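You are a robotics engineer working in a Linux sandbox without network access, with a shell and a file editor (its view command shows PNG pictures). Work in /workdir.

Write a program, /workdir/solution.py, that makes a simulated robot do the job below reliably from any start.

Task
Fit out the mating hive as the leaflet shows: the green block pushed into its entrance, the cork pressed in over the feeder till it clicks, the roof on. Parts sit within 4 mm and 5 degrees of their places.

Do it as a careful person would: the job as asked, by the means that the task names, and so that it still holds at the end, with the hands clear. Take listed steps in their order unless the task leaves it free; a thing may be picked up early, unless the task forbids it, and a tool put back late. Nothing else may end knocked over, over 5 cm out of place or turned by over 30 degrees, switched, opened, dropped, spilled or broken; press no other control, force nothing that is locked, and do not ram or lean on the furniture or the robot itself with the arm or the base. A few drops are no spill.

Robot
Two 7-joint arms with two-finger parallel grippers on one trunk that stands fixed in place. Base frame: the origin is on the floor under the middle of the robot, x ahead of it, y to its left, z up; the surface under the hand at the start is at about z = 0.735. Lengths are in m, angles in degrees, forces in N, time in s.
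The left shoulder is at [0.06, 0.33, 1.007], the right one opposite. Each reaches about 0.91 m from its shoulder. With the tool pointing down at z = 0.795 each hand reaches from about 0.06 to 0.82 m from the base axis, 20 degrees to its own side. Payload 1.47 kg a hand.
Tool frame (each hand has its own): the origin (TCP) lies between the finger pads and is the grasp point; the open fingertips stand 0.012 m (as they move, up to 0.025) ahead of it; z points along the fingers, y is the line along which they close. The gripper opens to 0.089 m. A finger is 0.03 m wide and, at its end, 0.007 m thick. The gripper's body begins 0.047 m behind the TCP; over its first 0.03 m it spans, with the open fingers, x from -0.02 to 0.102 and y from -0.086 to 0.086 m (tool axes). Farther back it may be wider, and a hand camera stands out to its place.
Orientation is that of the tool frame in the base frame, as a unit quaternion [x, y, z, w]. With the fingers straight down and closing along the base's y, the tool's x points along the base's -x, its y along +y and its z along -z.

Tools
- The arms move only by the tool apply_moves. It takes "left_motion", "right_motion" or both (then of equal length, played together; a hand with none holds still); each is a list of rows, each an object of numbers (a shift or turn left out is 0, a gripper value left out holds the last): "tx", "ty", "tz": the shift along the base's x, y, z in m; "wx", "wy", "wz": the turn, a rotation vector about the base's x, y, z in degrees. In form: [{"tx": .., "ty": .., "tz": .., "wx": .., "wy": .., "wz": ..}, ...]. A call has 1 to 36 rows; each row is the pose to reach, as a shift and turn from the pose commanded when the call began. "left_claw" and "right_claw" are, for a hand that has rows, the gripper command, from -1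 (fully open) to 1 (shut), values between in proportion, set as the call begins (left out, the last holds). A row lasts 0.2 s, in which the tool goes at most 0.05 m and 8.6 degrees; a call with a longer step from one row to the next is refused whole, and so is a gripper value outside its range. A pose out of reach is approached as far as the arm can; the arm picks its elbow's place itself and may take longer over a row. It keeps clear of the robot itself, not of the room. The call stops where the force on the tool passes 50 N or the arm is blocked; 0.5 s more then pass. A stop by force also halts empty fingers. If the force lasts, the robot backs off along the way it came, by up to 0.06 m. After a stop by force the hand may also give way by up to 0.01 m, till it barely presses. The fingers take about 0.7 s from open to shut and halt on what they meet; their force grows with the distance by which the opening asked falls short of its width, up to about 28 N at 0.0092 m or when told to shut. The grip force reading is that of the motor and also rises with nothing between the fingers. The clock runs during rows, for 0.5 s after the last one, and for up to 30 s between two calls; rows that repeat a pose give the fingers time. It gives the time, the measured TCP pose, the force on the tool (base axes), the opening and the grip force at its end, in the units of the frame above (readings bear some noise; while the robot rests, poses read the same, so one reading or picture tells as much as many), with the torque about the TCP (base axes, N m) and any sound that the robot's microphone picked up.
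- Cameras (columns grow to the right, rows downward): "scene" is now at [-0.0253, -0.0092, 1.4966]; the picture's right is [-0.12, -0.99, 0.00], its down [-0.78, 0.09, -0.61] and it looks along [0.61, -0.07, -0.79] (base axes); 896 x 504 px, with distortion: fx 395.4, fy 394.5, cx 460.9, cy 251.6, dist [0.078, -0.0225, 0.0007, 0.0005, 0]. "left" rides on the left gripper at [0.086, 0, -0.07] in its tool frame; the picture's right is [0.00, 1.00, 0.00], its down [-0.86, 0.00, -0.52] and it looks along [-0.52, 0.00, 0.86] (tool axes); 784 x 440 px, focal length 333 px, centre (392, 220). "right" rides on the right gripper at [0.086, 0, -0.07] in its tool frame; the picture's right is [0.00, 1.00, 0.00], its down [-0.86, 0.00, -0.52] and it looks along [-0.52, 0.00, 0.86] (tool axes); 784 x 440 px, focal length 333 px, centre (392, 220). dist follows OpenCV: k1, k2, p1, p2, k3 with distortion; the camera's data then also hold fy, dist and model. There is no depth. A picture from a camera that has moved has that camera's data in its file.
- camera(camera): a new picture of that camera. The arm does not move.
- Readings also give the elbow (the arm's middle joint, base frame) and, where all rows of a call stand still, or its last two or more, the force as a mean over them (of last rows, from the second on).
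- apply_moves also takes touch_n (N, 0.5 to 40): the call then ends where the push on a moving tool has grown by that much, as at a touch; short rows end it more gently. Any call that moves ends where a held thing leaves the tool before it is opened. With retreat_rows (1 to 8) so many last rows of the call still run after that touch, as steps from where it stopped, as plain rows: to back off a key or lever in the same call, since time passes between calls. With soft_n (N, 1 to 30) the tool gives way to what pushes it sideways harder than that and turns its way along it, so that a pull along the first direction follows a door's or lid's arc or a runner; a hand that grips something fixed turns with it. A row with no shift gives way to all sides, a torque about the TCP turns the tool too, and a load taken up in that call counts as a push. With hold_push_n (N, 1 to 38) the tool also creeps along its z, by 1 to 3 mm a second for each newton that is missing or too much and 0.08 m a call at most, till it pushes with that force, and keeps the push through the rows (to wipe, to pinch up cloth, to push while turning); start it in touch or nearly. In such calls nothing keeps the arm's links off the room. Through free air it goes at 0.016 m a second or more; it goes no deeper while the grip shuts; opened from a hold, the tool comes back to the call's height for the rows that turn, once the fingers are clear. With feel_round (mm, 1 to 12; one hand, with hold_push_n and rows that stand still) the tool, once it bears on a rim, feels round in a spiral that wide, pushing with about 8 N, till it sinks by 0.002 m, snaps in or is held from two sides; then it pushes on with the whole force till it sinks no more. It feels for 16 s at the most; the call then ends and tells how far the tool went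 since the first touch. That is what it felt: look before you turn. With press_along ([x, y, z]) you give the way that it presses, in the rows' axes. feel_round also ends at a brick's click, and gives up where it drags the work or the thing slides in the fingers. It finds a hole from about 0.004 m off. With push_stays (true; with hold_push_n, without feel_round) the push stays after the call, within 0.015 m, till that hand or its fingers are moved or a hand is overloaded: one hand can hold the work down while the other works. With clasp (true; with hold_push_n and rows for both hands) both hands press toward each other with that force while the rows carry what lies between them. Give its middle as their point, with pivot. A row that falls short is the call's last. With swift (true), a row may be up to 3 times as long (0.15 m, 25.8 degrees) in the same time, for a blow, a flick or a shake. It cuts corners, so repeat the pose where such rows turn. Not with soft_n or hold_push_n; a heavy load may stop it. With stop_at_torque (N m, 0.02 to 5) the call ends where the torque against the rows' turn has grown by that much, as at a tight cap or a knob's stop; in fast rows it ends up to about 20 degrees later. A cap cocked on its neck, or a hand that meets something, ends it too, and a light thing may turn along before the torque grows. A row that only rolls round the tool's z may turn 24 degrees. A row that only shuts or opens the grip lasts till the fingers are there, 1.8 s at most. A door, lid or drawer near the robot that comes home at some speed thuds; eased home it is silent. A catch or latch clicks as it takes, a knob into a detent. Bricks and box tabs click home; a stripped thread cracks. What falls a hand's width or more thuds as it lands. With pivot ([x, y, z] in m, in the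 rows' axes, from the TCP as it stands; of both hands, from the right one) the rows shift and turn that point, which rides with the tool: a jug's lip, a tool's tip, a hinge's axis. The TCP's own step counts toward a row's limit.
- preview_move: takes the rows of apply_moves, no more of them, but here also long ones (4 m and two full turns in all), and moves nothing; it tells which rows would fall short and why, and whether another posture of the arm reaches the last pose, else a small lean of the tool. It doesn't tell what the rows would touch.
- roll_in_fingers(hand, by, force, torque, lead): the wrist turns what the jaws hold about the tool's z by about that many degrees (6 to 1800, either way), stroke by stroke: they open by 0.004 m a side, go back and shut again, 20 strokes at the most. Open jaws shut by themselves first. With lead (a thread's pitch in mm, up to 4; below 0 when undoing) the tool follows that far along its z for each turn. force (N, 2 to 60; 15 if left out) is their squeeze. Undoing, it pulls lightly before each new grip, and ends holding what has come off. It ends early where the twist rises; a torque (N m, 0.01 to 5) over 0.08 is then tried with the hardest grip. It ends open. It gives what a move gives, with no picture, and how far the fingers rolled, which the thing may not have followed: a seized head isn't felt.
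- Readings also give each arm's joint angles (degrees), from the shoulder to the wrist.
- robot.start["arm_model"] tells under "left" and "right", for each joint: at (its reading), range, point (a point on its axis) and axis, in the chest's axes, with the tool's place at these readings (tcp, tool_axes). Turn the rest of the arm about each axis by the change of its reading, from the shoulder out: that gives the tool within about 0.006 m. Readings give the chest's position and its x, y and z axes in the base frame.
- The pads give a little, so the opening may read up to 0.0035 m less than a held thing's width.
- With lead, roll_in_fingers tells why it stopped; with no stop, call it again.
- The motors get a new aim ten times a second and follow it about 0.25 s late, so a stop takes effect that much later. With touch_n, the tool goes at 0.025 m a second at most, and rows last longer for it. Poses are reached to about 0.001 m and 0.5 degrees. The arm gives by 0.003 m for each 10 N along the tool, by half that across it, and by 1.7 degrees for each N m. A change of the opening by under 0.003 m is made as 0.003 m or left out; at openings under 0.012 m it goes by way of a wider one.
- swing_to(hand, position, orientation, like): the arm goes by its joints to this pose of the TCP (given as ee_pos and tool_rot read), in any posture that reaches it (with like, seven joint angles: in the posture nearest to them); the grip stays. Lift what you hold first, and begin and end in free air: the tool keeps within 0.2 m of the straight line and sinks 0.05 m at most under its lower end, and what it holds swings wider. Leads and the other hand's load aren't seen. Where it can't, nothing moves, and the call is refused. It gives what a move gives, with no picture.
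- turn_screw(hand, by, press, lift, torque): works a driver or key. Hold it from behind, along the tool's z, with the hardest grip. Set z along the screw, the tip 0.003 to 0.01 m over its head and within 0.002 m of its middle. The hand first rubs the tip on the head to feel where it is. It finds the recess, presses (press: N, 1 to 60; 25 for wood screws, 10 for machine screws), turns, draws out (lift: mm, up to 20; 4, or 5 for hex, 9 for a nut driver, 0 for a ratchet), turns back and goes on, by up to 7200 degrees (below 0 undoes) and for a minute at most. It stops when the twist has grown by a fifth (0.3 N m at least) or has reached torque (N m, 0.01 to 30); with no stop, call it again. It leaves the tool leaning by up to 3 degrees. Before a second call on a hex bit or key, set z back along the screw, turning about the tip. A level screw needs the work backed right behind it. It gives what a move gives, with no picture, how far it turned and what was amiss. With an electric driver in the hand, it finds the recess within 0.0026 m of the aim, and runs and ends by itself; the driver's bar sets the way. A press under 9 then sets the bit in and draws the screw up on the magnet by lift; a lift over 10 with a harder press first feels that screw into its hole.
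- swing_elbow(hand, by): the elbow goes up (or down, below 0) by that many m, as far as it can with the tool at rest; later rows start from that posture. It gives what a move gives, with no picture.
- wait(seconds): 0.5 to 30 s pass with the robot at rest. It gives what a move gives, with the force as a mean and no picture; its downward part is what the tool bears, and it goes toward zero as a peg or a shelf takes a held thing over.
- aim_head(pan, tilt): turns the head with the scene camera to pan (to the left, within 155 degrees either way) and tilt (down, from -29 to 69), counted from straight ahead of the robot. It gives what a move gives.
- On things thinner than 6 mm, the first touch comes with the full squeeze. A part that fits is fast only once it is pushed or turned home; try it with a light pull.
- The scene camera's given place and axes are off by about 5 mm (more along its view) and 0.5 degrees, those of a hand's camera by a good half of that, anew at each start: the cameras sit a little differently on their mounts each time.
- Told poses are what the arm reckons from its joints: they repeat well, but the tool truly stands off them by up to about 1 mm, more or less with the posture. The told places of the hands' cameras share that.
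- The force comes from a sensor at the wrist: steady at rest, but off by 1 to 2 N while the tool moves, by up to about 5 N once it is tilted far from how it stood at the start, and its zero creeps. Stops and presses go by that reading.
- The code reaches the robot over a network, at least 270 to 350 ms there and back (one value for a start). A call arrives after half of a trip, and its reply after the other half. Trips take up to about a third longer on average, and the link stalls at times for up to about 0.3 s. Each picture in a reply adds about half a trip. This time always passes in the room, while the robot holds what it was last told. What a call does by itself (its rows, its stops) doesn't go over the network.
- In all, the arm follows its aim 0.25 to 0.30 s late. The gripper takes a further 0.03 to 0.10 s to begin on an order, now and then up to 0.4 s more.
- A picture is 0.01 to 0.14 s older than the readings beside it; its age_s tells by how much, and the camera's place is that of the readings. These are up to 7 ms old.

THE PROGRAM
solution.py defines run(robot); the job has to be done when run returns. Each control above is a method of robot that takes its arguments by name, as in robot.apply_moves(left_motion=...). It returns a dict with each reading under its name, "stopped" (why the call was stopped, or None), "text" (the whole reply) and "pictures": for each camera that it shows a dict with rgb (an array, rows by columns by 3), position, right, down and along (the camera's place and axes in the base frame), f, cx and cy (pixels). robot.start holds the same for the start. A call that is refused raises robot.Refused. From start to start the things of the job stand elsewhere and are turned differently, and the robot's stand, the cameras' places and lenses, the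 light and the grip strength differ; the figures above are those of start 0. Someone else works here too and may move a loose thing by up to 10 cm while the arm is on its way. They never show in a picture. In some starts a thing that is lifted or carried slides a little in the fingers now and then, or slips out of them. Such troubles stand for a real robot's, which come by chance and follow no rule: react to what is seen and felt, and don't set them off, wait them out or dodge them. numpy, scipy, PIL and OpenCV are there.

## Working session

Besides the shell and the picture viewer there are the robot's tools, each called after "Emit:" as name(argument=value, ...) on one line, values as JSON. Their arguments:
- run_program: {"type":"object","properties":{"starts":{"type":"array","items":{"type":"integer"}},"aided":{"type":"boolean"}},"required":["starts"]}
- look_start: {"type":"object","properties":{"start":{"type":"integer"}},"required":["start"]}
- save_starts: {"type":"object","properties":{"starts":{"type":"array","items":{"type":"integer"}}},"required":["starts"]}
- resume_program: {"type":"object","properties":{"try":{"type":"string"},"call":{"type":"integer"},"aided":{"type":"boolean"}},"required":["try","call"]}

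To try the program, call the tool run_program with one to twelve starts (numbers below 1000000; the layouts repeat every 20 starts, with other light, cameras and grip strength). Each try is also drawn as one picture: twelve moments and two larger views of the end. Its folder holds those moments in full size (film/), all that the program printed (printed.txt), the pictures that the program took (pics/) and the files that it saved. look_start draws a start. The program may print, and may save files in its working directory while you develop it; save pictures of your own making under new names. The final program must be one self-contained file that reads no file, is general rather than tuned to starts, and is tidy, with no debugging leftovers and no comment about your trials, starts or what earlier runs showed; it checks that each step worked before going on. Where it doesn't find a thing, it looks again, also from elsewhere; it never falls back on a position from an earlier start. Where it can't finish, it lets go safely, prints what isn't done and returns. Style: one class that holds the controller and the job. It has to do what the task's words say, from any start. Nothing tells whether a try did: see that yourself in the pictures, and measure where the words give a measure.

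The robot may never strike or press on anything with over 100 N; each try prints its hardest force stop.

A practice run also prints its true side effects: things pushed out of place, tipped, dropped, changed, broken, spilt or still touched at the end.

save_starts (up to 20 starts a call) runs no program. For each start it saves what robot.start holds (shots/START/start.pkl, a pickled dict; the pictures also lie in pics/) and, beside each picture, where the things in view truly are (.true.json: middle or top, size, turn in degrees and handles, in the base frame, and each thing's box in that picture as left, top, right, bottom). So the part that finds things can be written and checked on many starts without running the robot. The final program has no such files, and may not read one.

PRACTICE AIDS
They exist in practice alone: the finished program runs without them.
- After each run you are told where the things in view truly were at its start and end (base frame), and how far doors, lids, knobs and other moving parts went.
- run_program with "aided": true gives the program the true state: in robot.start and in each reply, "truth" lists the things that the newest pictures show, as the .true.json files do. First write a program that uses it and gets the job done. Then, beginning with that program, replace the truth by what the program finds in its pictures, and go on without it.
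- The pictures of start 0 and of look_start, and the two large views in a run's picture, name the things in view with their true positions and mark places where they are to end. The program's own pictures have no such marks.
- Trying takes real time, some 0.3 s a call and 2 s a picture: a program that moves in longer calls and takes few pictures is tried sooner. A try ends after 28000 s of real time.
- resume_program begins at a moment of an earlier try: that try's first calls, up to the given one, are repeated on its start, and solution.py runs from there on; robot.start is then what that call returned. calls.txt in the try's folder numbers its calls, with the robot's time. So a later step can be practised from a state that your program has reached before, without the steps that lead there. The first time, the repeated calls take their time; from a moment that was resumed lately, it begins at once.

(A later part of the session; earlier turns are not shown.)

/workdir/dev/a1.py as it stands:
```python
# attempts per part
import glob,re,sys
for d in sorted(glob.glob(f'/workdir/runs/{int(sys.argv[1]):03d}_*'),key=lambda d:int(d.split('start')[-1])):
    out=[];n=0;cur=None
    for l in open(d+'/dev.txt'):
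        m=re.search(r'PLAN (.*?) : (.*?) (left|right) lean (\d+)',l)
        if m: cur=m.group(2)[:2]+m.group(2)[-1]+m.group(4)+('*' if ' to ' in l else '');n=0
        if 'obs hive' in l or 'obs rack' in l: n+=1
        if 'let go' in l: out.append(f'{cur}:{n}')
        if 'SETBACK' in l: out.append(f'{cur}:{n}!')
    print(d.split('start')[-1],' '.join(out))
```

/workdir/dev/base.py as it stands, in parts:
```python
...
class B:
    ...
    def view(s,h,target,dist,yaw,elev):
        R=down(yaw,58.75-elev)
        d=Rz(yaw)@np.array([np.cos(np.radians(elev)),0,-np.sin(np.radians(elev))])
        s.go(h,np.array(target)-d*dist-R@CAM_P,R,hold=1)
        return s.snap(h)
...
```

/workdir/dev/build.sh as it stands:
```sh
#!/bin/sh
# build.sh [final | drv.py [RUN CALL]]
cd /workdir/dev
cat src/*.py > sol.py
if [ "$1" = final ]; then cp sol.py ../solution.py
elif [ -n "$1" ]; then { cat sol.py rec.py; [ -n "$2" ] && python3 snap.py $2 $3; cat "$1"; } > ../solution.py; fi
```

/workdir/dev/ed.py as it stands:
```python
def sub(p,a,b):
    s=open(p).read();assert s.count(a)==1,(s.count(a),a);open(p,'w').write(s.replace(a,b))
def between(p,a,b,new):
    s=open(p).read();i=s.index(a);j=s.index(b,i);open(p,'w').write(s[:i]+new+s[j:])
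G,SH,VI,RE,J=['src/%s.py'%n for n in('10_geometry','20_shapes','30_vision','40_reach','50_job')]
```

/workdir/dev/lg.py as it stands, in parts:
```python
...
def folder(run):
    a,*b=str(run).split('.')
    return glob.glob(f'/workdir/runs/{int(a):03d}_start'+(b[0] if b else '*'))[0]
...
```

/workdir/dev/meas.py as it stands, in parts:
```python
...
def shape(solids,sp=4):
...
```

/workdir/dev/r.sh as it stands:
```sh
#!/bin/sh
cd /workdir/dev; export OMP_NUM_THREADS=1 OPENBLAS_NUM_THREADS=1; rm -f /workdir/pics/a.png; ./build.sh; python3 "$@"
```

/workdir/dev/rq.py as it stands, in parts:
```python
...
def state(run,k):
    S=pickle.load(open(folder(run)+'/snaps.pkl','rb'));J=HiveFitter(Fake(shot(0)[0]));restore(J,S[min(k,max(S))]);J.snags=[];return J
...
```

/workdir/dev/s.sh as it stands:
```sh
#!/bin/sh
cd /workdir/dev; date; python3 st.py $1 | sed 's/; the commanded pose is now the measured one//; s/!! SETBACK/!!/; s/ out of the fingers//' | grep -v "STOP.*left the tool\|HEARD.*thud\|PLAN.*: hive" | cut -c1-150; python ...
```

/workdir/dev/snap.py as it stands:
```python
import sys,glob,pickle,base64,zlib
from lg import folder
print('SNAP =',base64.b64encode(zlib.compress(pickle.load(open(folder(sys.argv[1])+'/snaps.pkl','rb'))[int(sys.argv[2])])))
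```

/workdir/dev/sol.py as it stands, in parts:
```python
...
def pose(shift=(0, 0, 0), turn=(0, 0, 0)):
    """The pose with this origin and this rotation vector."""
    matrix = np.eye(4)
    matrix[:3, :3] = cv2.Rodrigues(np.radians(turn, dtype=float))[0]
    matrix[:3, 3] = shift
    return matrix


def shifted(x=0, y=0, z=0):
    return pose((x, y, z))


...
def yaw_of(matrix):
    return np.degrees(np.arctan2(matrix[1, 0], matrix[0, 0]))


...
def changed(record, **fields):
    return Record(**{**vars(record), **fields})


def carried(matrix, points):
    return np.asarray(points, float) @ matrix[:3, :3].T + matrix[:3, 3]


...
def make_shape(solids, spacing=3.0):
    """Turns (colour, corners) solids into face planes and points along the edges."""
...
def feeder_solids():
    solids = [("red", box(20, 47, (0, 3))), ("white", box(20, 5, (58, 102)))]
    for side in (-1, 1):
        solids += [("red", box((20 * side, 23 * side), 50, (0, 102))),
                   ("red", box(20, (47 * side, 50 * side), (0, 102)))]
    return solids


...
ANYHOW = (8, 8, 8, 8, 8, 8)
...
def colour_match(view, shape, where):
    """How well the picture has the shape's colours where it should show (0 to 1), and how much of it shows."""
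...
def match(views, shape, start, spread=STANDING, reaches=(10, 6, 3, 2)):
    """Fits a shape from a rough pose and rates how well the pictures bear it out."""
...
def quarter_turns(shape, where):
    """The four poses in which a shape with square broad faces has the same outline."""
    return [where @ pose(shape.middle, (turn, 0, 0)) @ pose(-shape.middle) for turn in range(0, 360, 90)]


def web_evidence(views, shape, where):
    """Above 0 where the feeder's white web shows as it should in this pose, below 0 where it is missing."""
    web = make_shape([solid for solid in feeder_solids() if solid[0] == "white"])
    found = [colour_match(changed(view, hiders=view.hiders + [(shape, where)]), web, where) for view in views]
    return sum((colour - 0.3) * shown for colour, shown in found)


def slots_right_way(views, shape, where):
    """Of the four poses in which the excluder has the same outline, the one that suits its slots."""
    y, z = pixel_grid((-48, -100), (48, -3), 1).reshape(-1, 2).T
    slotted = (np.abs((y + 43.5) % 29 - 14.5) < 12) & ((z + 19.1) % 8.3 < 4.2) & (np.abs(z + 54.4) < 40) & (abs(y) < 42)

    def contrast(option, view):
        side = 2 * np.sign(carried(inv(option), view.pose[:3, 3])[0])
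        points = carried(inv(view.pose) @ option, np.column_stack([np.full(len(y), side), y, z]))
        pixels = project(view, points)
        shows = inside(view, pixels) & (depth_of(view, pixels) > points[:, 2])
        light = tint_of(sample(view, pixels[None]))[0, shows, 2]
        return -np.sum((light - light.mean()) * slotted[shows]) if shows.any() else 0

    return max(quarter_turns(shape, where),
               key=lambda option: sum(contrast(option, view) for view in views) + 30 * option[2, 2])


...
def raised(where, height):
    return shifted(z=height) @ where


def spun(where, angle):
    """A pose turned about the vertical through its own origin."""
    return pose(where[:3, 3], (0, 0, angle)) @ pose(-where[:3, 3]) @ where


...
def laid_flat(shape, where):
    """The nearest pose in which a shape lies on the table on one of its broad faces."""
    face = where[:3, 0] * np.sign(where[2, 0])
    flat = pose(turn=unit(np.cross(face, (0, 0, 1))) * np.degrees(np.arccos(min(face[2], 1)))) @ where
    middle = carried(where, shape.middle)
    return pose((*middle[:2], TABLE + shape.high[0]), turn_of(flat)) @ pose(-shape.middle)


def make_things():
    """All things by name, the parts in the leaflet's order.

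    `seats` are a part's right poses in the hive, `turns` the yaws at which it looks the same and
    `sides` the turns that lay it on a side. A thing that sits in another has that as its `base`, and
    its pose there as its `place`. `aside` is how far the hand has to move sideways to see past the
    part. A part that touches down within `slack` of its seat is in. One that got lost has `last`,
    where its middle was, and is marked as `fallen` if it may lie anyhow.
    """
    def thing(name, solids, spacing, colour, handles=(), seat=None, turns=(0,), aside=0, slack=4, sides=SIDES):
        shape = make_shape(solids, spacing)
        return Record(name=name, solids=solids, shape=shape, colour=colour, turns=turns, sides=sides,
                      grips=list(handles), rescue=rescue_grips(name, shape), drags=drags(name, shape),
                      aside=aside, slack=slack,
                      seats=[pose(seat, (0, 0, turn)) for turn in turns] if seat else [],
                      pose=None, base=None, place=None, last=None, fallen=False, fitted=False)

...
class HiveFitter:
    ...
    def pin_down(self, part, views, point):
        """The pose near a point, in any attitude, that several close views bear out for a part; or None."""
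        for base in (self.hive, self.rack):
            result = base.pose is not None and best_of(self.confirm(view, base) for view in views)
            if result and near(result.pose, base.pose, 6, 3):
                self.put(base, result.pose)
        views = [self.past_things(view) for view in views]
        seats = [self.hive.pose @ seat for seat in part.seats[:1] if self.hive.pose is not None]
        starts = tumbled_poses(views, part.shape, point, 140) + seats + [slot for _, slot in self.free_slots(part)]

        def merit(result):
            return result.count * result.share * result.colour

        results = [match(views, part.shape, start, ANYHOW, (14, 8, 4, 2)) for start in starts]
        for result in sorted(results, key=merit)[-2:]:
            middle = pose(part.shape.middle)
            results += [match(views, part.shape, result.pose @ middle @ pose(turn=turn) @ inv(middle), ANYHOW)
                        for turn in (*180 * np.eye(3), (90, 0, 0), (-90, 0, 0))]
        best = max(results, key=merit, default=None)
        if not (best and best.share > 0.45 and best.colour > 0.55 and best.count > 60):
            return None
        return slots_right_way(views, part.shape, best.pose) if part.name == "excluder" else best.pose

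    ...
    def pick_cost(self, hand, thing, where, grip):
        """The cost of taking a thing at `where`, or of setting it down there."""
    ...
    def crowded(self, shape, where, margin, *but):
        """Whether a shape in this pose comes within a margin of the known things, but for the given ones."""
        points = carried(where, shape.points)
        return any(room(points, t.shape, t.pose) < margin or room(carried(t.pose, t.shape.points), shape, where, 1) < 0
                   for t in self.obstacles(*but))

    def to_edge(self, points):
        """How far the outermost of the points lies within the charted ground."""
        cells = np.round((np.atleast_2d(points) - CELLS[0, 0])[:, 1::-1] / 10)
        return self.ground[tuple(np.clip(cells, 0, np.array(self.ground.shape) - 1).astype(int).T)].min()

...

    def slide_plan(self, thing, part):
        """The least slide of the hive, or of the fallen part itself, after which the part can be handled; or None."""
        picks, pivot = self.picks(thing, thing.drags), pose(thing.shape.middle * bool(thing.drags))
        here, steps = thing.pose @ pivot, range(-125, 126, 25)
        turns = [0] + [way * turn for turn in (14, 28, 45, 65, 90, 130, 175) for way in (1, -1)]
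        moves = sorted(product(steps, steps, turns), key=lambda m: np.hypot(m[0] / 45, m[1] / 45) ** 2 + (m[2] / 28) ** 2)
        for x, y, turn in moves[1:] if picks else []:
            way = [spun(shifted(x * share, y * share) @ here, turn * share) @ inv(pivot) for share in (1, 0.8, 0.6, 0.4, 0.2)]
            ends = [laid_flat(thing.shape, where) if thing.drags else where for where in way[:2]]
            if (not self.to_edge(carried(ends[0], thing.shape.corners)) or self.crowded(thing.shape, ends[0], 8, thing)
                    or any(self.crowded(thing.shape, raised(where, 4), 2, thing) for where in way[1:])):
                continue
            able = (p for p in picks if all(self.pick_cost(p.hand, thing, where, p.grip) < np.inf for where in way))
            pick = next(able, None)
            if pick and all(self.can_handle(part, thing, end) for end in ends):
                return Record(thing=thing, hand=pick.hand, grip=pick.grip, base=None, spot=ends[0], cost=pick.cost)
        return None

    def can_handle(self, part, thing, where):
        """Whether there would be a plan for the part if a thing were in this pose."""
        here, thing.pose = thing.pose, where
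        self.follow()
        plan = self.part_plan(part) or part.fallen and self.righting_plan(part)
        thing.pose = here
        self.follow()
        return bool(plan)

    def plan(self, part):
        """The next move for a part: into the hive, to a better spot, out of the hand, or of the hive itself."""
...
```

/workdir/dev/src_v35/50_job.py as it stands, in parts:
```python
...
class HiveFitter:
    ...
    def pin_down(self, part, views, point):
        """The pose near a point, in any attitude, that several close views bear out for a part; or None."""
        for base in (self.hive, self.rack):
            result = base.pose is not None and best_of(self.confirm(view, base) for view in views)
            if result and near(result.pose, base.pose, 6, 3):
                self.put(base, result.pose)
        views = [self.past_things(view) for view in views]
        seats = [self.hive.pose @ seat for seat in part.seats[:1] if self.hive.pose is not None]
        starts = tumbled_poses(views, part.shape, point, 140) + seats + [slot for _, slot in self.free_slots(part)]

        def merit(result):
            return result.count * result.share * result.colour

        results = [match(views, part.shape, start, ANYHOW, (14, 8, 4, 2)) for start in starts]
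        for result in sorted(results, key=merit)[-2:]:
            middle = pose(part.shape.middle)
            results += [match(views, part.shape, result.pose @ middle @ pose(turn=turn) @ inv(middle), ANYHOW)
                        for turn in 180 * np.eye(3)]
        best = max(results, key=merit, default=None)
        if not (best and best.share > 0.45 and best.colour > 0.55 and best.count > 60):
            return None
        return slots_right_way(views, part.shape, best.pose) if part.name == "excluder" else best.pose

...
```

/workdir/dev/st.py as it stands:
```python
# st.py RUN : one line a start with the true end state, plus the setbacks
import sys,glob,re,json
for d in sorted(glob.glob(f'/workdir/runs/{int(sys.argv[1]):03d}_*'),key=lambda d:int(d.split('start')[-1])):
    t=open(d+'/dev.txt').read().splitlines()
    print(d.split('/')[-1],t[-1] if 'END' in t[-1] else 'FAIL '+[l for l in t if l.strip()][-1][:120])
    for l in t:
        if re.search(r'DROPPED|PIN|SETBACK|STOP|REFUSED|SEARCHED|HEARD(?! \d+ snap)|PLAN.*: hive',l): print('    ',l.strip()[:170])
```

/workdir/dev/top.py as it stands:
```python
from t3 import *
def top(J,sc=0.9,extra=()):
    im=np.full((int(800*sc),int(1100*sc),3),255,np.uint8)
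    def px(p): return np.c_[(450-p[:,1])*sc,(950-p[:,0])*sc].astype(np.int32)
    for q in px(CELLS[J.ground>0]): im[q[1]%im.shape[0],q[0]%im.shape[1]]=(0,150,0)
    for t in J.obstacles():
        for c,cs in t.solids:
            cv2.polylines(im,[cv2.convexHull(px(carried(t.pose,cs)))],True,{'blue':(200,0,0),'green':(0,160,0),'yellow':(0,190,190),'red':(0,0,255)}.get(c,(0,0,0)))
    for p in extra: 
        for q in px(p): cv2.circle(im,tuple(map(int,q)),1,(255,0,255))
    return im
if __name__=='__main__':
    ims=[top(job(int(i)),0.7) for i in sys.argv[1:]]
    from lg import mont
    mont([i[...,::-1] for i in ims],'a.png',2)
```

View /workdir/pics/a.png

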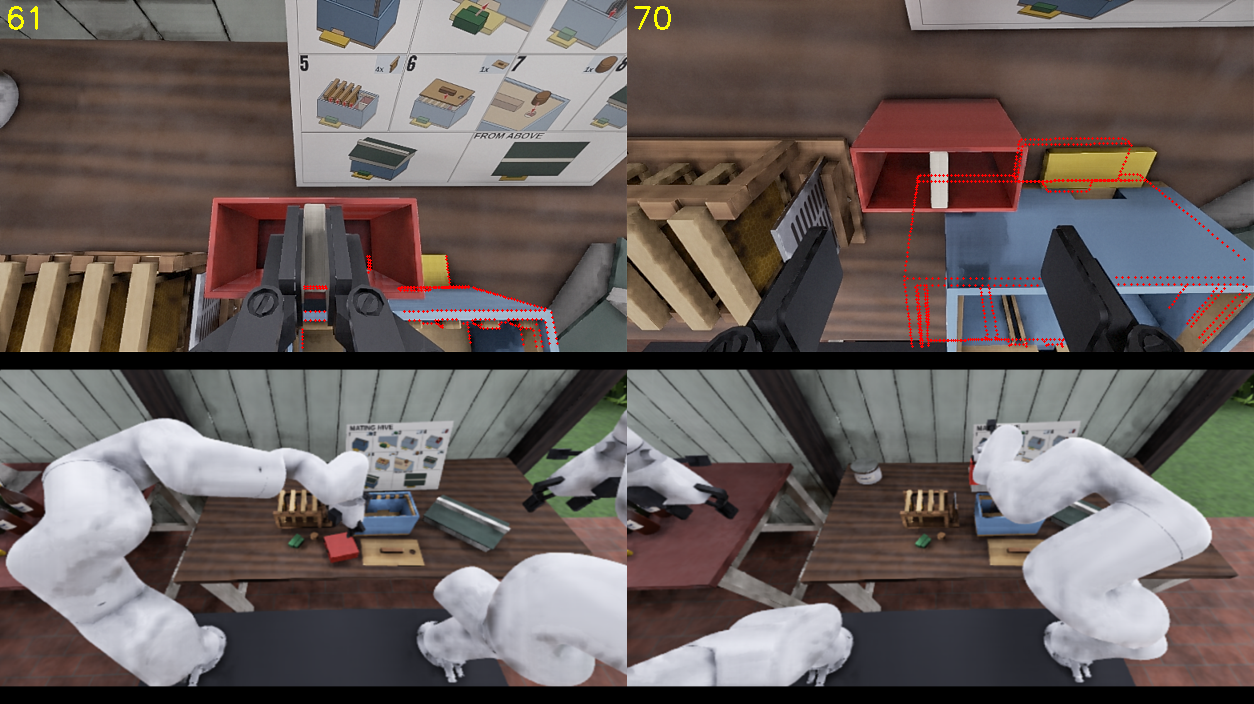

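```bash
cd /workdir/dev && cat > e.py <<'EOF'
from ed import *
sub(J,'''for turn in (*180 * np.eye(3), (90, 0, 0), (-90, 0, 0))]''','for turn in 180 * np.eye(3)]')
sub(J,'''        return slots_right_way(views, part.shape, best.pose) if''','''        if part.name == "feeder":
            return match(views, part.shape, web_right_way(views, part.shape, best.pose), ANYHOW, (4, 2)).pose
        return slots_right_way(views, part.shape, best.pose) if''')
between(VI,'def web_evidence','def slots_right_way','''def web_right_way(views, shape, where):
    """Of the feeder's quarter turns, the one whose white web shows where it should, or at least isn't missing."""
    web = make_shape([solid for solid in feeder_solids() if solid[0] == "white"])

    def evidence(option):
        found = [colour_match(changed(view, hiders=view.hiders + [(shape, option)]), web, option) for view in views]
        return sum((colour - 0.3) * shown for colour, shown in found)

    return max(quarter_turns(shape, where), key=evidence)


''')
sub(VI,'"""Of the four poses in which the excluder has the same outline, the one that suits its slots."""','''"""Of the excluder's quarter turns, the one that suits its slots."""''')
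between(J,'    def slide_plan','    def can_handle','''    def slide_plan(self, thing, part):
        """The least slide of the hive, or of the fallen part itself, after which the part can be handled; or None."""
        picks, middle = self.picks(thing, thing.drags), pose(thing.shape.middle)
        steps, turns = range(-125, 126, 25), [0] + [way * t for t in (14, 28, 45, 65, 90, 130, 175) for way in (1, -1)]
        moves = sorted(product(steps, steps, turns), key=lambda move: norm(np.divide(move, (45, 45, 28))))
        for move in moves[1:] if picks else []:
            way = [spun(shifted(x, y) @ thing.pose @ middle, turn) @ inv(middle)
                   for x, y, turn in np.outer((1, 0.8, 0.6, 0.4, 0.2), move)]
            ends = [laid_flat(thing.shape, where) if thing.drags else where for where in way[:2]]
            if (not self.to_edge(carried(ends[0], thing.shape.corners)) or self.crowded(thing.shape, ends[0], 8, thing)
                    or any(self.crowded(thing.shape, raised(where, 4), 2, thing) for where in way[1:])):
                continue
            able = (p for p in picks if all(self.pick_cost(p.hand, thing, where, p.grip) < np.inf for where in way))
            pick = next(able, None)
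            if pick and all(self.can_handle(part, thing, end) for end in ends):
                return Record(thing=thing, hand=pick.hand, grip=pick.grip, base=None, spot=ends[0], cost=pick.cost)
        return None

''')
sub(RE,'''    where its middle was, and is marked as `fallen` if it may lie anyhow.
''','''    where its middle was, and is marked as `fallen` if it may lie anyhow; then its `rescue` grips and
    `drags` may be used too.
''')
EOF
python3 e.py; awk 'length>120{print FILENAME":"FNR": "length": "$0}' src/*.py; cat t3.py; cat > x.py <<'EOF'
from rq import *
import glob,os,re
# hive slides: same plans as before?
for run in ('27.55','27.56','27.60','27.61','29.65','29.66','34.76','34.81','34.86'):
    for l in open(folder(run)+'/dev.txt'):
        m=re.match(r'(\d+) t\d+ PLAN (.*?) : hive .*to (\[.*\])',l)
        if m:
            J=state(run,int(m.group(1)));p=J.plan(J.things[m.group(2)])
            print(run,m.group(2),m.group(3),'->',p.thing.name,None if p.spot is None else (p.spot[:3,3],round(yaw_of(p.spot),1)))
EOF
./r.sh x.py
```

```text
from tr import *
import time,sys
class Fake:
    def __init__(s,d): s.start=d
def job(i):
    d,P=shot(i);J=HiveFitter(Fake(d))
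    LF=json.load(open('leaf.json'))
    if str(i) in LF: P.update(truthposes([LF[str(i)]]))
    if 'leaflet' not in P: P['leaflet']=pose((P['rack'][0,3]+235,-150,735),(0,0,-90))
    for k,T in P.items():
        if k[:5] not in('frame','exclu'):J.things[k].pose=T
    J.follow()
    J.ground=old_ground(ConvexHull(np.vstack([carried(t.pose,t.shape.corners)[:,:2] for t in J.obstacles()])))
    return J
def sim(J):
    line='';t0=time.time()
    for p in J.parts:
        if p.name=='frame 1':J.order_notches()
        for k in range(5):
            try: pl=J.plan(p)
            except Setback as e: line+=p.name+' NONE | ';break
            if pl.thing is J.hive:
                D=pl.spot-J.hive.pose;line+=f'[hive {pl.hand.side[0].upper()} {D[0,3]:.0f},{D[1,3]:.0f},{yaw_of(inv(J.hive.pose)@pl.spot):.0f}] ';J.put(J.hive,pl.spot);continue
            line+=p.name[:2]+p.name[-1]+f' {pl.hand.side[0].upper()}{"*" if pl.spot is not None else ""}{lean(pl.grip.tool):.0f} {pl.cost:.1f}| '
            if pl.spot is None:break
            p.base=pl.base;p.pose=pl.spot;p.place=pl.base and inv(pl.base.pose)@pl.spot
        p.base,p.place=J.hive,p.seats[0];J.follow()
    return line+'%.0fs'%(time.time()-t0)
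if __name__=='__main__':
  for i in map(int,sys.argv[1:]): print(i,sim(job(i)),flush=True)
27.55 block [520.7 -201.9 733.6 | 0.1 -0.1 74.3] -> hive (array([ 521.52, -197.07,  733.59]), np.float64(74.3))
27.56 block [576.8 -184.9 734.8 | 0.0 -0.0 152.3] -> hive (array([ 567.35, -157.62,  734.84]), np.float64(152.3))
27.61 block [538.7 -191.0 735.7 | -0.0 -0.1 -96.7] -> hive (array([ 538.67, -190.95,  735.73]), np.float64(-96.7))
29.65 block [458.0 -157.3 735.7 | -0.0 -0.0 -77.6] -> hive (array([ 457.53, -152.43,  735.72]), np.float64(-77.6))
29.66 block [495.1 -317.1 735.4 | -0.1 -0.0 -62.4] -> hive (array([ 493.44, -312.54,  735.39]), np.float64(-62.4))
34.76 block [576.3 -186.5 735.5 | 0.0 -0.0 152.2] -> hive (array([ 566.91, -159.2 ,  735.47]), np.float64(152.2))
34.81 block [537.7 -190.4 735.4 | -0.0 0.0 -96.7] -> hive (array([ 537.66, -190.41,  735.43]), np.float64(-96.7))
34.86 block [495.7 -318.9 736.2 | -0.0 -0.0 -62.4] -> hive (array([ 494.04, -314.31,  736.2 ]), np.float64(-62.4))
```

```bash
cd /workdir/dev && export OMP_NUM_THREADS=1 OPENBLAS_NUM_THREADS=1; (python3 t3.py 0 1 2 3 4 5 6 7 8 9 > o1.txt &); python3 t3.py 10 11 12 13 14 15 16 17 18 19 > o2.txt; sleep 8; cat o1.txt o2.txt | grep -E "hive|NONE" | cut -c1-110; cat o1.txt o2.txt | wc -l; ./build.sh drv.py
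```

```text
1 [hive R 0,-25,-0] blk R*15 5.3| blk L16 2.2| exr R0 0.4| fer R0 0.8| fr1 R15 1.2| fr2 R15 1.2| fr3 L15 1.1| 
6 [hive R -2,5,14] blk L*0 5.8| blk R16 3.7| exr R0 0.4| fer R0 0.7| fr1 R0 0.8| fr2 R0 0.8| fr3 R0 0.8| fr4 R
15 [hive R 1,5,-14] blk R12 2.7| exr R0 0.4| fer R0 0.7| fr1 R0 1.9| fr2 R0 0.8| fr3 R15 1.1| fr4 R15 1.2| bod
16 [hive R -9,-23,-28] blk L*30 10.6| blk R12 5.1| exr R0 0.5| fer L0 0.8| fr1 R0 3.6| fr2 R15 1.1| fr3 R30 1.
18
```

Emit:
run_program(starts=[100,101,102,103,104,105,106,107,115,116,136,119], aided=true)

```text
start 100: the program ran to its end; ended at 619 s after 253 calls; force stops 0; side effects: none; picture: runs/038_start100/film.png
truly, at the start (base frame, m): hive box middle [0.609, -0.225, 0.798], turned -85.0 degrees; wax frame middle [0.63, 0.144, 0.801], turned -90.0 degrees; wax frame middle [0.63, 0.102, 0.801], turned -90.0 degrees; wax frame middle [0.63, 0.06, 0.801], turned -90.0 degrees; wax frame middle [0.63, 0.018, 0.801], turned -90.0 degrees; queen excluder middle [0.63, -0.028, 0.796], turned -90.0 degrees; feeder tub middle [0.418, 0.251, 0.786], turned -99.0 degrees; entrance block middle [0.578, 0.287, 0.746], turned 90.0 degrees; crown board middle [0.42, -0.288, 0.747], turned -85.0 degrees; hive roof middle [0.623, -0.528, 0.776], turned 73.0 degrees; cork middle [0.374, -0.068, 0.747], turned 85.0 degrees
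truly, at the end (base frame, m): hive box middle [0.608, -0.224, 0.798], turned -86.0 degrees; wax frame middle [0.622, -0.139, 0.803], turned -86.0 degrees; wax frame middle [0.625, -0.173, 0.803], turned -85.0 degrees; entrance block middle [0.555, -0.194, 0.758], turned -86.0 degrees; crown board middle [0.628, -0.222, 0.865], turned -86.0 degrees; hive roof middle [0.628, -0.222, 0.888], turned -86.0 degrees

start 101: the program ran to its end; ended at 586 s after 232 calls; force stops 0; side effects: none; picture: runs/038_start101/film.png
truly, at the start (base frame, m): hive box middle [0.518, -0.163, 0.798], turned -97.0 degrees; wax frame middle [0.53, 0.244, 0.801], turned -90.0 degrees; wax frame middle [0.53, 0.202, 0.801], turned -90.0 degrees; wax frame middle [0.53, 0.16, 0.801], turned -90.0 degrees; wax frame middle [0.53, 0.118, 0.801], turned -90.0 degrees; queen excluder middle [0.53, 0.072, 0.796], turned -90.0 degrees; feeder tub middle [0.375, 0.103, 0.786], turned -157.0 degrees; entrance block middle [0.565, 0.006, 0.746], turned -20.0 degrees; crown board middle [0.332, -0.162, 0.747], turned -95.0 degrees; hive roof middle [0.484, -0.431, 0.776], turned 0.0 degrees; cork middle [0.45, 0.001, 0.747], turned 114.0 degrees; hive leaflet middle [0.742, -0.068, 0.868], turned -90.0 degrees
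truly, at the end (base frame, m): hive box middle [0.52, -0.188, 0.798], turned -97.0 degrees; wax frame middle [0.551, -0.109, 0.803], turned -97.0 degrees; wax frame middle [0.546, -0.141, 0.803], turned -97.0 degrees; wax frame middle [0.543, -0.175, 0.803], turned -96.0 degrees; wax frame middle [0.538, -0.208, 0.803], turned -97.0 degrees; queen excluder middle [0.536, -0.234, 0.798], turned -97.0 degrees; feeder tub middle [0.533, -0.265, 0.798], turned -97.0 degrees; entrance block middle [0.473, -0.148, 0.758], turned -97.0 degrees; crown board middle [0.541, -0.19, 0.865], turned -96.0 degrees; hive roof middle [0.541, -0.189, 0.888], turned 83.0 degrees; cork middle [0.532, -0.267, 0.865], turned 54.0 degrees

start 102: the program ran to its end; ended at 703 s after 269 calls; force stops 0; side effects: none; picture: runs/038_start102/film.png
truly, at the start (base frame, m): hive box middle [0.568, -0.154, 0.798], turned 98.0 degrees; wax frame middle [0.58, 0.294, 0.801], turned -90.0 degrees; wax frame middle [0.58, 0.252, 0.801], turned -90.0 degrees; wax frame middle [0.58, 0.21, 0.801], turned -90.0 degrees; wax frame middle [0.58, 0.168, 0.801], turned -90.0 degrees; queen excluder middle [0.58, 0.122, 0.796], turned -90.0 degrees; feeder tub middle [0.368, 0.252, 0.786], turned -90.0 degrees; entrance block middle [0.356, 0.132, 0.746], turned -27.0 degrees; crown board middle [0.365, -0.084, 0.747], turned -92.0 degrees; hive roof middle [0.491, -0.459, 0.776], turned 17.0 degrees; cork middle [0.625, 0.034, 0.747], turned -79.0 degrees
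truly, at the end (base frame, m): hive box middle [0.567, -0.155, 0.798], turned 98.0 degrees; entrance block middle [0.623, -0.183, 0.758], turned 98.0 degrees; crown board middle [0.548, -0.158, 0.865], turned 98.0 degrees; hive roof middle [0.546, -0.157, 0.888], turned 98.0 degrees; cork middle [0.538, -0.082, 0.865], turned 24.0 degrees

start 103: the program ran to its end; ended at 585 s after 237 calls; force stops 0; side effects: none; picture: runs/038_start103/film.png
truly, at the start (base frame, m): hive box middle [0.582, -0.171, 0.798], turned -83.0 degrees; wax frame middle [0.58, 0.194, 0.801], turned -90.0 degrees; wax frame middle [0.58, 0.152, 0.801], turned -90.0 degrees; wax frame middle [0.58, 0.11, 0.801], turned -90.0 degrees; wax frame middle [0.58, 0.068, 0.801], turned -90.0 degrees; queen excluder middle [0.58, 0.022, 0.796], turned -90.0 degrees; feeder tub middle [0.468, 0.241, 0.786], turned 167.0 degrees; entrance block middle [0.39, 0.087, 0.746], turned -145.0 degrees; crown board middle [0.392, -0.124, 0.747], turned -83.0 degrees; hive roof middle [0.508, -0.503, 0.776], turned -148.0 degrees; cork middle [0.686, 0.141, 0.747], turned 53.0 degrees
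truly, at the end (base frame, m): hive box middle [0.582, -0.168, 0.798], turned -84.0 degrees; entrance block middle [0.527, -0.138, 0.758], turned -84.0 degrees; crown board middle [0.603, -0.166, 0.865], turned -84.0 degrees; hive roof middle [0.602, -0.165, 0.888], turned 95.0 degrees; cork middle [0.611, -0.242, 0.865], turned -72.0 degrees

start 104: the program ran to its end; ended at 893 s after 351 calls; force stops 0; side effects: none; picture: runs/038_start104/film.png
truly, at the start (base frame, m): hive box middle [0.578, -0.254, 0.798], turned -99.0 degrees; wax frame middle [0.58, 0.144, 0.801], turned -90.0 degrees; wax frame middle [0.58, 0.102, 0.801], turned -90.0 degrees; wax frame middle [0.58, 0.06, 0.801], turned -90.0 degrees; wax frame middle [0.58, 0.018, 0.801], turned -90.0 degrees; queen excluder middle [0.58, -0.028, 0.796], turned -90.0 degrees; feeder tub middle [0.416, 0.128, 0.786], turned 85.0 degrees; entrance block middle [0.588, 0.249, 0.746], turned 63.0 degrees; crown board middle [0.382, -0.272, 0.747], turned -93.0 degrees; hive roof middle [0.573, -0.568, 0.776], turned -162.0 degrees; cork middle [0.352, -0.081, 0.747], turned -178.0 degrees; hive leaflet middle [0.828, -0.156, 0.868], turned -97.0 degrees
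truly, at the end (base frame, m): hive box middle [0.579, -0.254, 0.798], turned -98.0 degrees; entrance block middle [0.534, -0.213, 0.758], turned -98.0 degrees; crown board middle [0.6, -0.256, 0.865], turned -98.0 degrees; hive roof middle [0.599, -0.256, 0.888], turned -98.0 degrees

start 105: the program ran to its end; ended at 538 s after 221 calls; force stops 0; side effects: none; picture: runs/038_start105/film.png
truly, at the start (base frame, m): hive box middle [0.438, -0.157, 0.798], turned -92.0 degrees; wax frame middle [0.48, 0.244, 0.801], turned -90.0 degrees; wax frame middle [0.48, 0.202, 0.801], turned -90.0 degrees; wax frame middle [0.48, 0.16, 0.801], turned -90.0 degrees; wax frame middle [0.48, 0.118, 0.801], turned -90.0 degrees; queen excluder middle [0.48, 0.072, 0.796], turned -90.0 degrees; feeder tub middle [0.273, 0.12, 0.786], turned 111.0 degrees; entrance block middle [0.377, 0.031, 0.746], turned 115.0 degrees; crown board middle [0.257, -0.184, 0.747], turned -89.0 degrees; hive roof middle [0.46, -0.529, 0.776], turned -4.0 degrees; cork middle [0.573, -0.048, 0.747], turned 161.0 degrees; hive leaflet middle [0.73, -0.12, 0.868], turned -89.0 degrees
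truly, at the end (base frame, m): hive box middle [0.438, -0.157, 0.798], turned -92.0 degrees; entrance block middle [0.388, -0.12, 0.758], turned -92.0 degrees; crown board middle [0.458, -0.158, 0.865], turned -92.0 degrees; hive roof middle [0.458, -0.156, 0.888], turned 88.0 degrees; cork middle [0.456, -0.235, 0.865], turned -153.0 degrees

start 106: the program ran to its end; ended at 561 s after 227 calls; force stops 0; side effects: none; picture: runs/038_start106/film.png
truly, at the start (base frame, m): hive box middle [0.476, -0.322, 0.798], turned -76.0 degrees; wax frame middle [0.48, 0.094, 0.801], turned -90.0 degrees; wax frame middle [0.48, 0.052, 0.801], turned -90.0 degrees; wax frame middle [0.48, 0.01, 0.801], turned -90.0 degrees; wax frame middle [0.48, -0.032, 0.801], turned -90.0 degrees; queen excluder middle [0.48, -0.078, 0.796], turned -90.0 degrees; feeder tub middle [0.353, 0.215, 0.786], turned -171.0 degrees; entrance block middle [0.35, -0.082, 0.746], turned -176.0 degrees; crown board middle [0.273, -0.274, 0.747], turned -84.0 degrees; hive roof middle [0.531, -0.655, 0.776], turned -108.0 degrees; cork middle [0.371, 0.006, 0.747], turned 129.0 degrees; hive leaflet middle [0.732, -0.211, 0.868], turned -92.0 degrees
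truly, at the end (base frame, m): hive box middle [0.475, -0.322, 0.798], turned -63.0 degrees; wax frame middle [0.456, -0.239, 0.803], turned -63.0 degrees; wax frame middle [0.47, -0.269, 0.803], turned -63.0 degrees; wax frame middle [0.486, -0.3, 0.803], turned -63.0 degrees; wax frame middle [0.502, -0.33, 0.803], turned -63.0 degrees; queen excluder middle [0.514, -0.354, 0.798], turned -63.0 degrees; feeder tub middle [0.529, -0.382, 0.798], turned 117.0 degrees; entrance block middle [0.414, -0.314, 0.758], turned -63.0 degrees; hive roof middle [0.491, -0.312, 0.888], turned 117.0 degrees; cork middle [0.529, -0.382, 0.865], turned 54.0 degrees

start 107: the program ran to its end; ended at 478 s after 205 calls; force stops 0; side effects: none; picture: runs/038_start107/film.png
truly, at the start (base frame, m): hive box middle [0.5, -0.178, 0.798], turned -92.0 degrees; wax frame middle [0.53, 0.194, 0.801], turned -90.0 degrees; wax frame middle [0.53, 0.152, 0.801], turned -90.0 degrees; wax frame middle [0.53, 0.11, 0.801], turned -90.0 degrees; wax frame middle [0.53, 0.068, 0.801], turned -90.0 degrees; queen excluder middle [0.53, 0.022, 0.796], turned -90.0 degrees; feeder tub middle [0.37, 0.178, 0.786], turned 26.0 degrees; entrance block middle [0.362, 0.315, 0.746], turned -129.0 degrees; crown board middle [0.32, -0.209, 0.747], turned -88.0 degrees; hive roof middle [0.465, -0.511, 0.776], turned 140.0 degrees; cork middle [0.296, -0.029, 0.747], turned -144.0 degrees; hive leaflet middle [0.76, -0.101, 0.868], turned -85.0 degrees
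truly, at the end (base frame, m): hive box middle [0.5, -0.177, 0.798], turned -92.0 degrees; wax frame middle [0.523, -0.095, 0.803], turned -92.0 degrees; wax frame middle [0.522, -0.13, 0.803], turned -92.0 degrees; wax frame middle [0.521, -0.164, 0.803], turned -92.0 degrees; wax frame middle [0.52, -0.197, 0.803], turned -92.0 degrees; queen excluder middle [0.52, -0.223, 0.798], turned -92.0 degrees; feeder tub middle [0.518, -0.255, 0.798], turned -92.0 degrees; entrance block middle [0.45, -0.14, 0.758], turned -92.0 degrees; crown board middle [0.521, -0.178, 0.865], turned -92.0 degrees; hive roof middle [0.522, -0.179, 0.888], turned -92.0 degrees; cork middle [0.519, -0.255, 0.865], turned 127.0 degrees

start 115: the program ran to its end; ended at 549 s after 231 calls; force stops 0; side effects: none; picture: runs/038_start115/film.png
truly, at the start (base frame, m): hive box middle [0.541, -0.203, 0.798], turned 89.0 degrees; wax frame middle [0.53, 0.144, 0.801], turned -90.0 degrees; wax frame middle [0.53, 0.102, 0.801], turned -90.0 degrees; wax frame middle [0.53, 0.06, 0.801], turned -90.0 degrees; wax frame middle [0.53, 0.018, 0.801], turned -90.0 degrees; queen excluder middle [0.53, -0.028, 0.796], turned -90.0 degrees; feeder tub middle [0.324, 0.189, 0.786], turned 36.0 degrees; entrance block middle [0.324, -0.056, 0.746], turned 74.0 degrees; crown board middle [0.333, -0.222, 0.747], turned 100.0 degrees; hive roof middle [0.419, -0.492, 0.776], turned -8.0 degrees; cork middle [0.412, 0.021, 0.747], turned -171.0 degrees; hive leaflet middle [0.793, -0.258, 0.868], turned -94.0 degrees
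truly, at the end (base frame, m): hive box middle [0.538, -0.205, 0.798], turned 75.0 degrees; crown board middle [0.519, -0.2, 0.865], turned 75.0 degrees; hive roof middle [0.518, -0.199, 0.888], turned 75.0 degrees; cork middle [0.539, -0.126, 0.865], turned 9.0 degrees

start 116: the program ran to its end; ended at 549 s after 229 calls; force stops 0; side effects: none; picture: runs/038_start116/film.png
truly, at the start (base frame, m): hive box middle [0.577, -0.115, 0.798], turned -180.0 degrees; wax frame middle [0.58, 0.194, 0.801], turned -90.0 degrees; wax frame middle [0.58, 0.152, 0.801], turned -90.0 degrees; wax frame middle [0.58, 0.11, 0.801], turned -90.0 degrees; wax frame middle [0.58, 0.068, 0.801], turned -90.0 degrees; queen excluder middle [0.58, 0.022, 0.796], turned -90.0 degrees; feeder tub middle [0.407, 0.288, 0.786], turned -8.0 degrees; entrance block middle [0.499, 0.283, 0.746], turned 11.0 degrees; crown board middle [0.36, -0.193, 0.747], turned -91.0 degrees; hive roof middle [0.538, -0.484, 0.776], turned 78.0 degrees; cork middle [0.473, 0.168, 0.747], turned -89.0 degrees
truly, at the end (base frame, m): hive box middle [0.578, -0.142, 0.798], turned 152.0 degrees; crown board middle [0.57, -0.16, 0.865], turned 153.0 degrees; hive roof middle [0.569, -0.16, 0.888], turned 152.0 degrees; cork middle [0.501, -0.124, 0.865], turned -110.0 degrees

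start 136: the program ran to its end; ended at 578 s after 231 calls; force stops 0; side effects: none; picture: runs/038_start136/film.png
truly, at the start (base frame, m): hive box middle [0.577, -0.115, 0.798], turned -180.0 degrees; wax frame middle [0.58, 0.194, 0.801], turned -90.0 degrees; wax frame middle [0.58, 0.152, 0.801], turned -90.0 degrees; wax frame middle [0.58, 0.11, 0.801], turned -90.0 degrees; wax frame middle [0.58, 0.068, 0.801], turned -90.0 degrees; queen excluder middle [0.58, 0.022, 0.796], turned -90.0 degrees; feeder tub middle [0.407, 0.288, 0.786], turned -8.0 degrees; entrance block middle [0.499, 0.282, 0.746], turned 11.0 degrees; crown board middle [0.36, -0.193, 0.747], turned -91.0 degrees; hive roof middle [0.538, -0.484, 0.776], turned 78.0 degrees; cork middle [0.473, 0.168, 0.747], turned -89.0 degrees
truly, at the end (base frame, m): hive box middle [0.575, -0.138, 0.798], turned 152.0 degrees; wax frame middle [0.55, -0.146, 0.803], turned -27.0 degrees; wax frame middle [0.579, -0.162, 0.803], turned -27.0 degrees; wax frame middle [0.609, -0.179, 0.803], turned -27.0 degrees; wax frame middle [0.64, -0.193, 0.803], turned -27.0 degrees; queen excluder middle [0.526, -0.133, 0.798], turned -28.0 degrees; feeder tub middle [0.5, -0.119, 0.798], turned -28.0 degrees; entrance block middle [0.63, -0.109, 0.758], turned 152.0 degrees; crown board middle [0.566, -0.155, 0.865], turned 153.0 degrees; hive roof middle [0.566, -0.154, 0.888], turned 153.0 degrees; cork middle [0.498, -0.119, 0.865], turned 87.0 degrees

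start 119: the program ran to its end; ended at 557 s after 233 calls; force stops 0; side effects: none; picture: runs/038_start119/film.png
truly, at the start (base frame, m): hive box middle [0.534, -0.173, 0.798], turned -84.0 degrees; wax frame middle [0.53, 0.244, 0.801], turned -90.0 degrees; wax frame middle [0.53, 0.202, 0.801], turned -90.0 degrees; wax frame middle [0.53, 0.16, 0.801], turned -90.0 degrees; wax frame middle [0.53, 0.118, 0.801], turned -90.0 degrees; queen excluder middle [0.53, 0.072, 0.796], turned -90.0 degrees; feeder tub middle [0.365, 0.217, 0.786], turned -21.0 degrees; entrance block middle [0.344, 0.081, 0.746], turned -12.0 degrees; crown board middle [0.324, -0.139, 0.747], turned -93.0 degrees; hive roof middle [0.43, -0.434, 0.776], turned -19.0 degrees; cork middle [0.618, -0.014, 0.747], turned 90.0 degrees; hive leaflet middle [0.805, -0.153, 0.868], turned -87.0 degrees
truly, at the end (base frame, m): hive box middle [0.535, -0.174, 0.798], turned -83.0 degrees; entrance block middle [0.48, -0.145, 0.758], turned -83.0 degrees; crown board middle [0.555, -0.171, 0.865], turned -83.0 degrees; hive roof middle [0.555, -0.172, 0.888], turned -83.0 degrees; cork middle [0.565, -0.247, 0.865], turned 125.0 degrees
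```

```bash
cd /workdir/dev
./s.sh 38 | cut -c1-135
```

```text
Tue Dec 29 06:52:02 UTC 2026
038_start100 253 t619 END
     !! 26 the block slipped
     45 t144 PIN block [ 494.7 -204.8  785. ] [494.8 -204.7 735.2 | -0.3 1.1 -89.5] slant 1 err -0.0 -0.8 0.2 yaw 0.5 tilt 0 cpu 7
038_start101 232 t586 END
038_start102 269 t702 END
     !! 128 the frame 2 slipped
     147 t397 PIN frame 2 [582.4 215.1 785. ] [581.6 210.5 849.0 | -2.3 1.3 89.3] slant 2 err 1.1 -1.5 -0.0 yaw 0.3 tilt 0 cpu 8
038_start103 237 t585 END
038_start104 351 t893 END
     !! 62 the feeder slipped
     82 t226 PIN feeder [401.6 -15.2 785. ] [434.0 23.1 757.0 | 38.7 -83.6 39.0] slant 90 err 0.1 -0.9 -0.8 yaw 24.5 tilt 90 cpu 11
     !! 225 the board slipped
     243 t613 PIN board [ 380.3 -273.1  785. ] [381.5 -272.3 735.1 | 0.1 -0.2 -93.2] slant 0 err -0.6 -0.3 0.1 yaw -0.2 tilt 0 cpu 7
     !! 267 the cork slipped
     284 t720 PIN cork [ 401.1 -130.8  785. ] [401.3 -130.3 732.9 | 6.2 1.6 -108.3] slant 5 err -0.4 -0.2 -2.1 yaw 5.7 tilt 0 cpu 7
     !! 314 the roof slipped
     332 t836 PIN roof [ 568.8 -562.3  785. ] [569.1 -568.4 734.5 | 0.1 0.1 -160.1] slant 0 err -1.0 -1.4 -0.5 yaw -0.1 tilt 0 cpu 8
038_start105 221 t538 END
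038_start106 227 t560 END
038_start107 205 t478 END
038_start115 231 t549 END
     !! 202 the fingers met something on their way to the roof
038_start116 229 t548 END
038_start119 233 t556 END
     !! 22 the fingers missed the block
038_start136 231 t578 END
100! fr415*:1
101 hie0*:1 blk15*:0
102 blk0*:0 fr130*:1 fr240:0!
103 fer0*:0 cok0*:0
104 fer0:0! fer50*:0 fr40*:1 bod0:0! cok0:0! rof0:0!
105 blk8*:0
106 hie0*:1 blk0*:0
107
115 hie0*:1 rof0:0!
116 hie0*:1 blk30*:0
119 blk16:0!
136 hie0*:1 blk30*:0
```

```bash
cd /workdir/dev && ./build.sh final && cd /workdir && export OMP_NUM_THREADS=1 && python3 -c "import solution; print('ok')" && awk 'length>120' solution.py | wc -l && grep -n -i "truth\|debug\|trial\|start 0" solution.py; wc -l solution.py; cat dev/build.sh
```

```text
ok
0
1846 solution.py
#!/bin/sh
# build.sh [final | drv.py [RUN CALL]]
cd /workdir/dev
cat src/*.py > sol.py
if [ "$1" = final ]; then cp sol.py ../solution.py
elif [ -n "$1" ]; then { cat sol.py rec.py; [ -n "$2" ] && python3 snap.py $2 $3; cat "$1"; } > ../solution.py; fi
```

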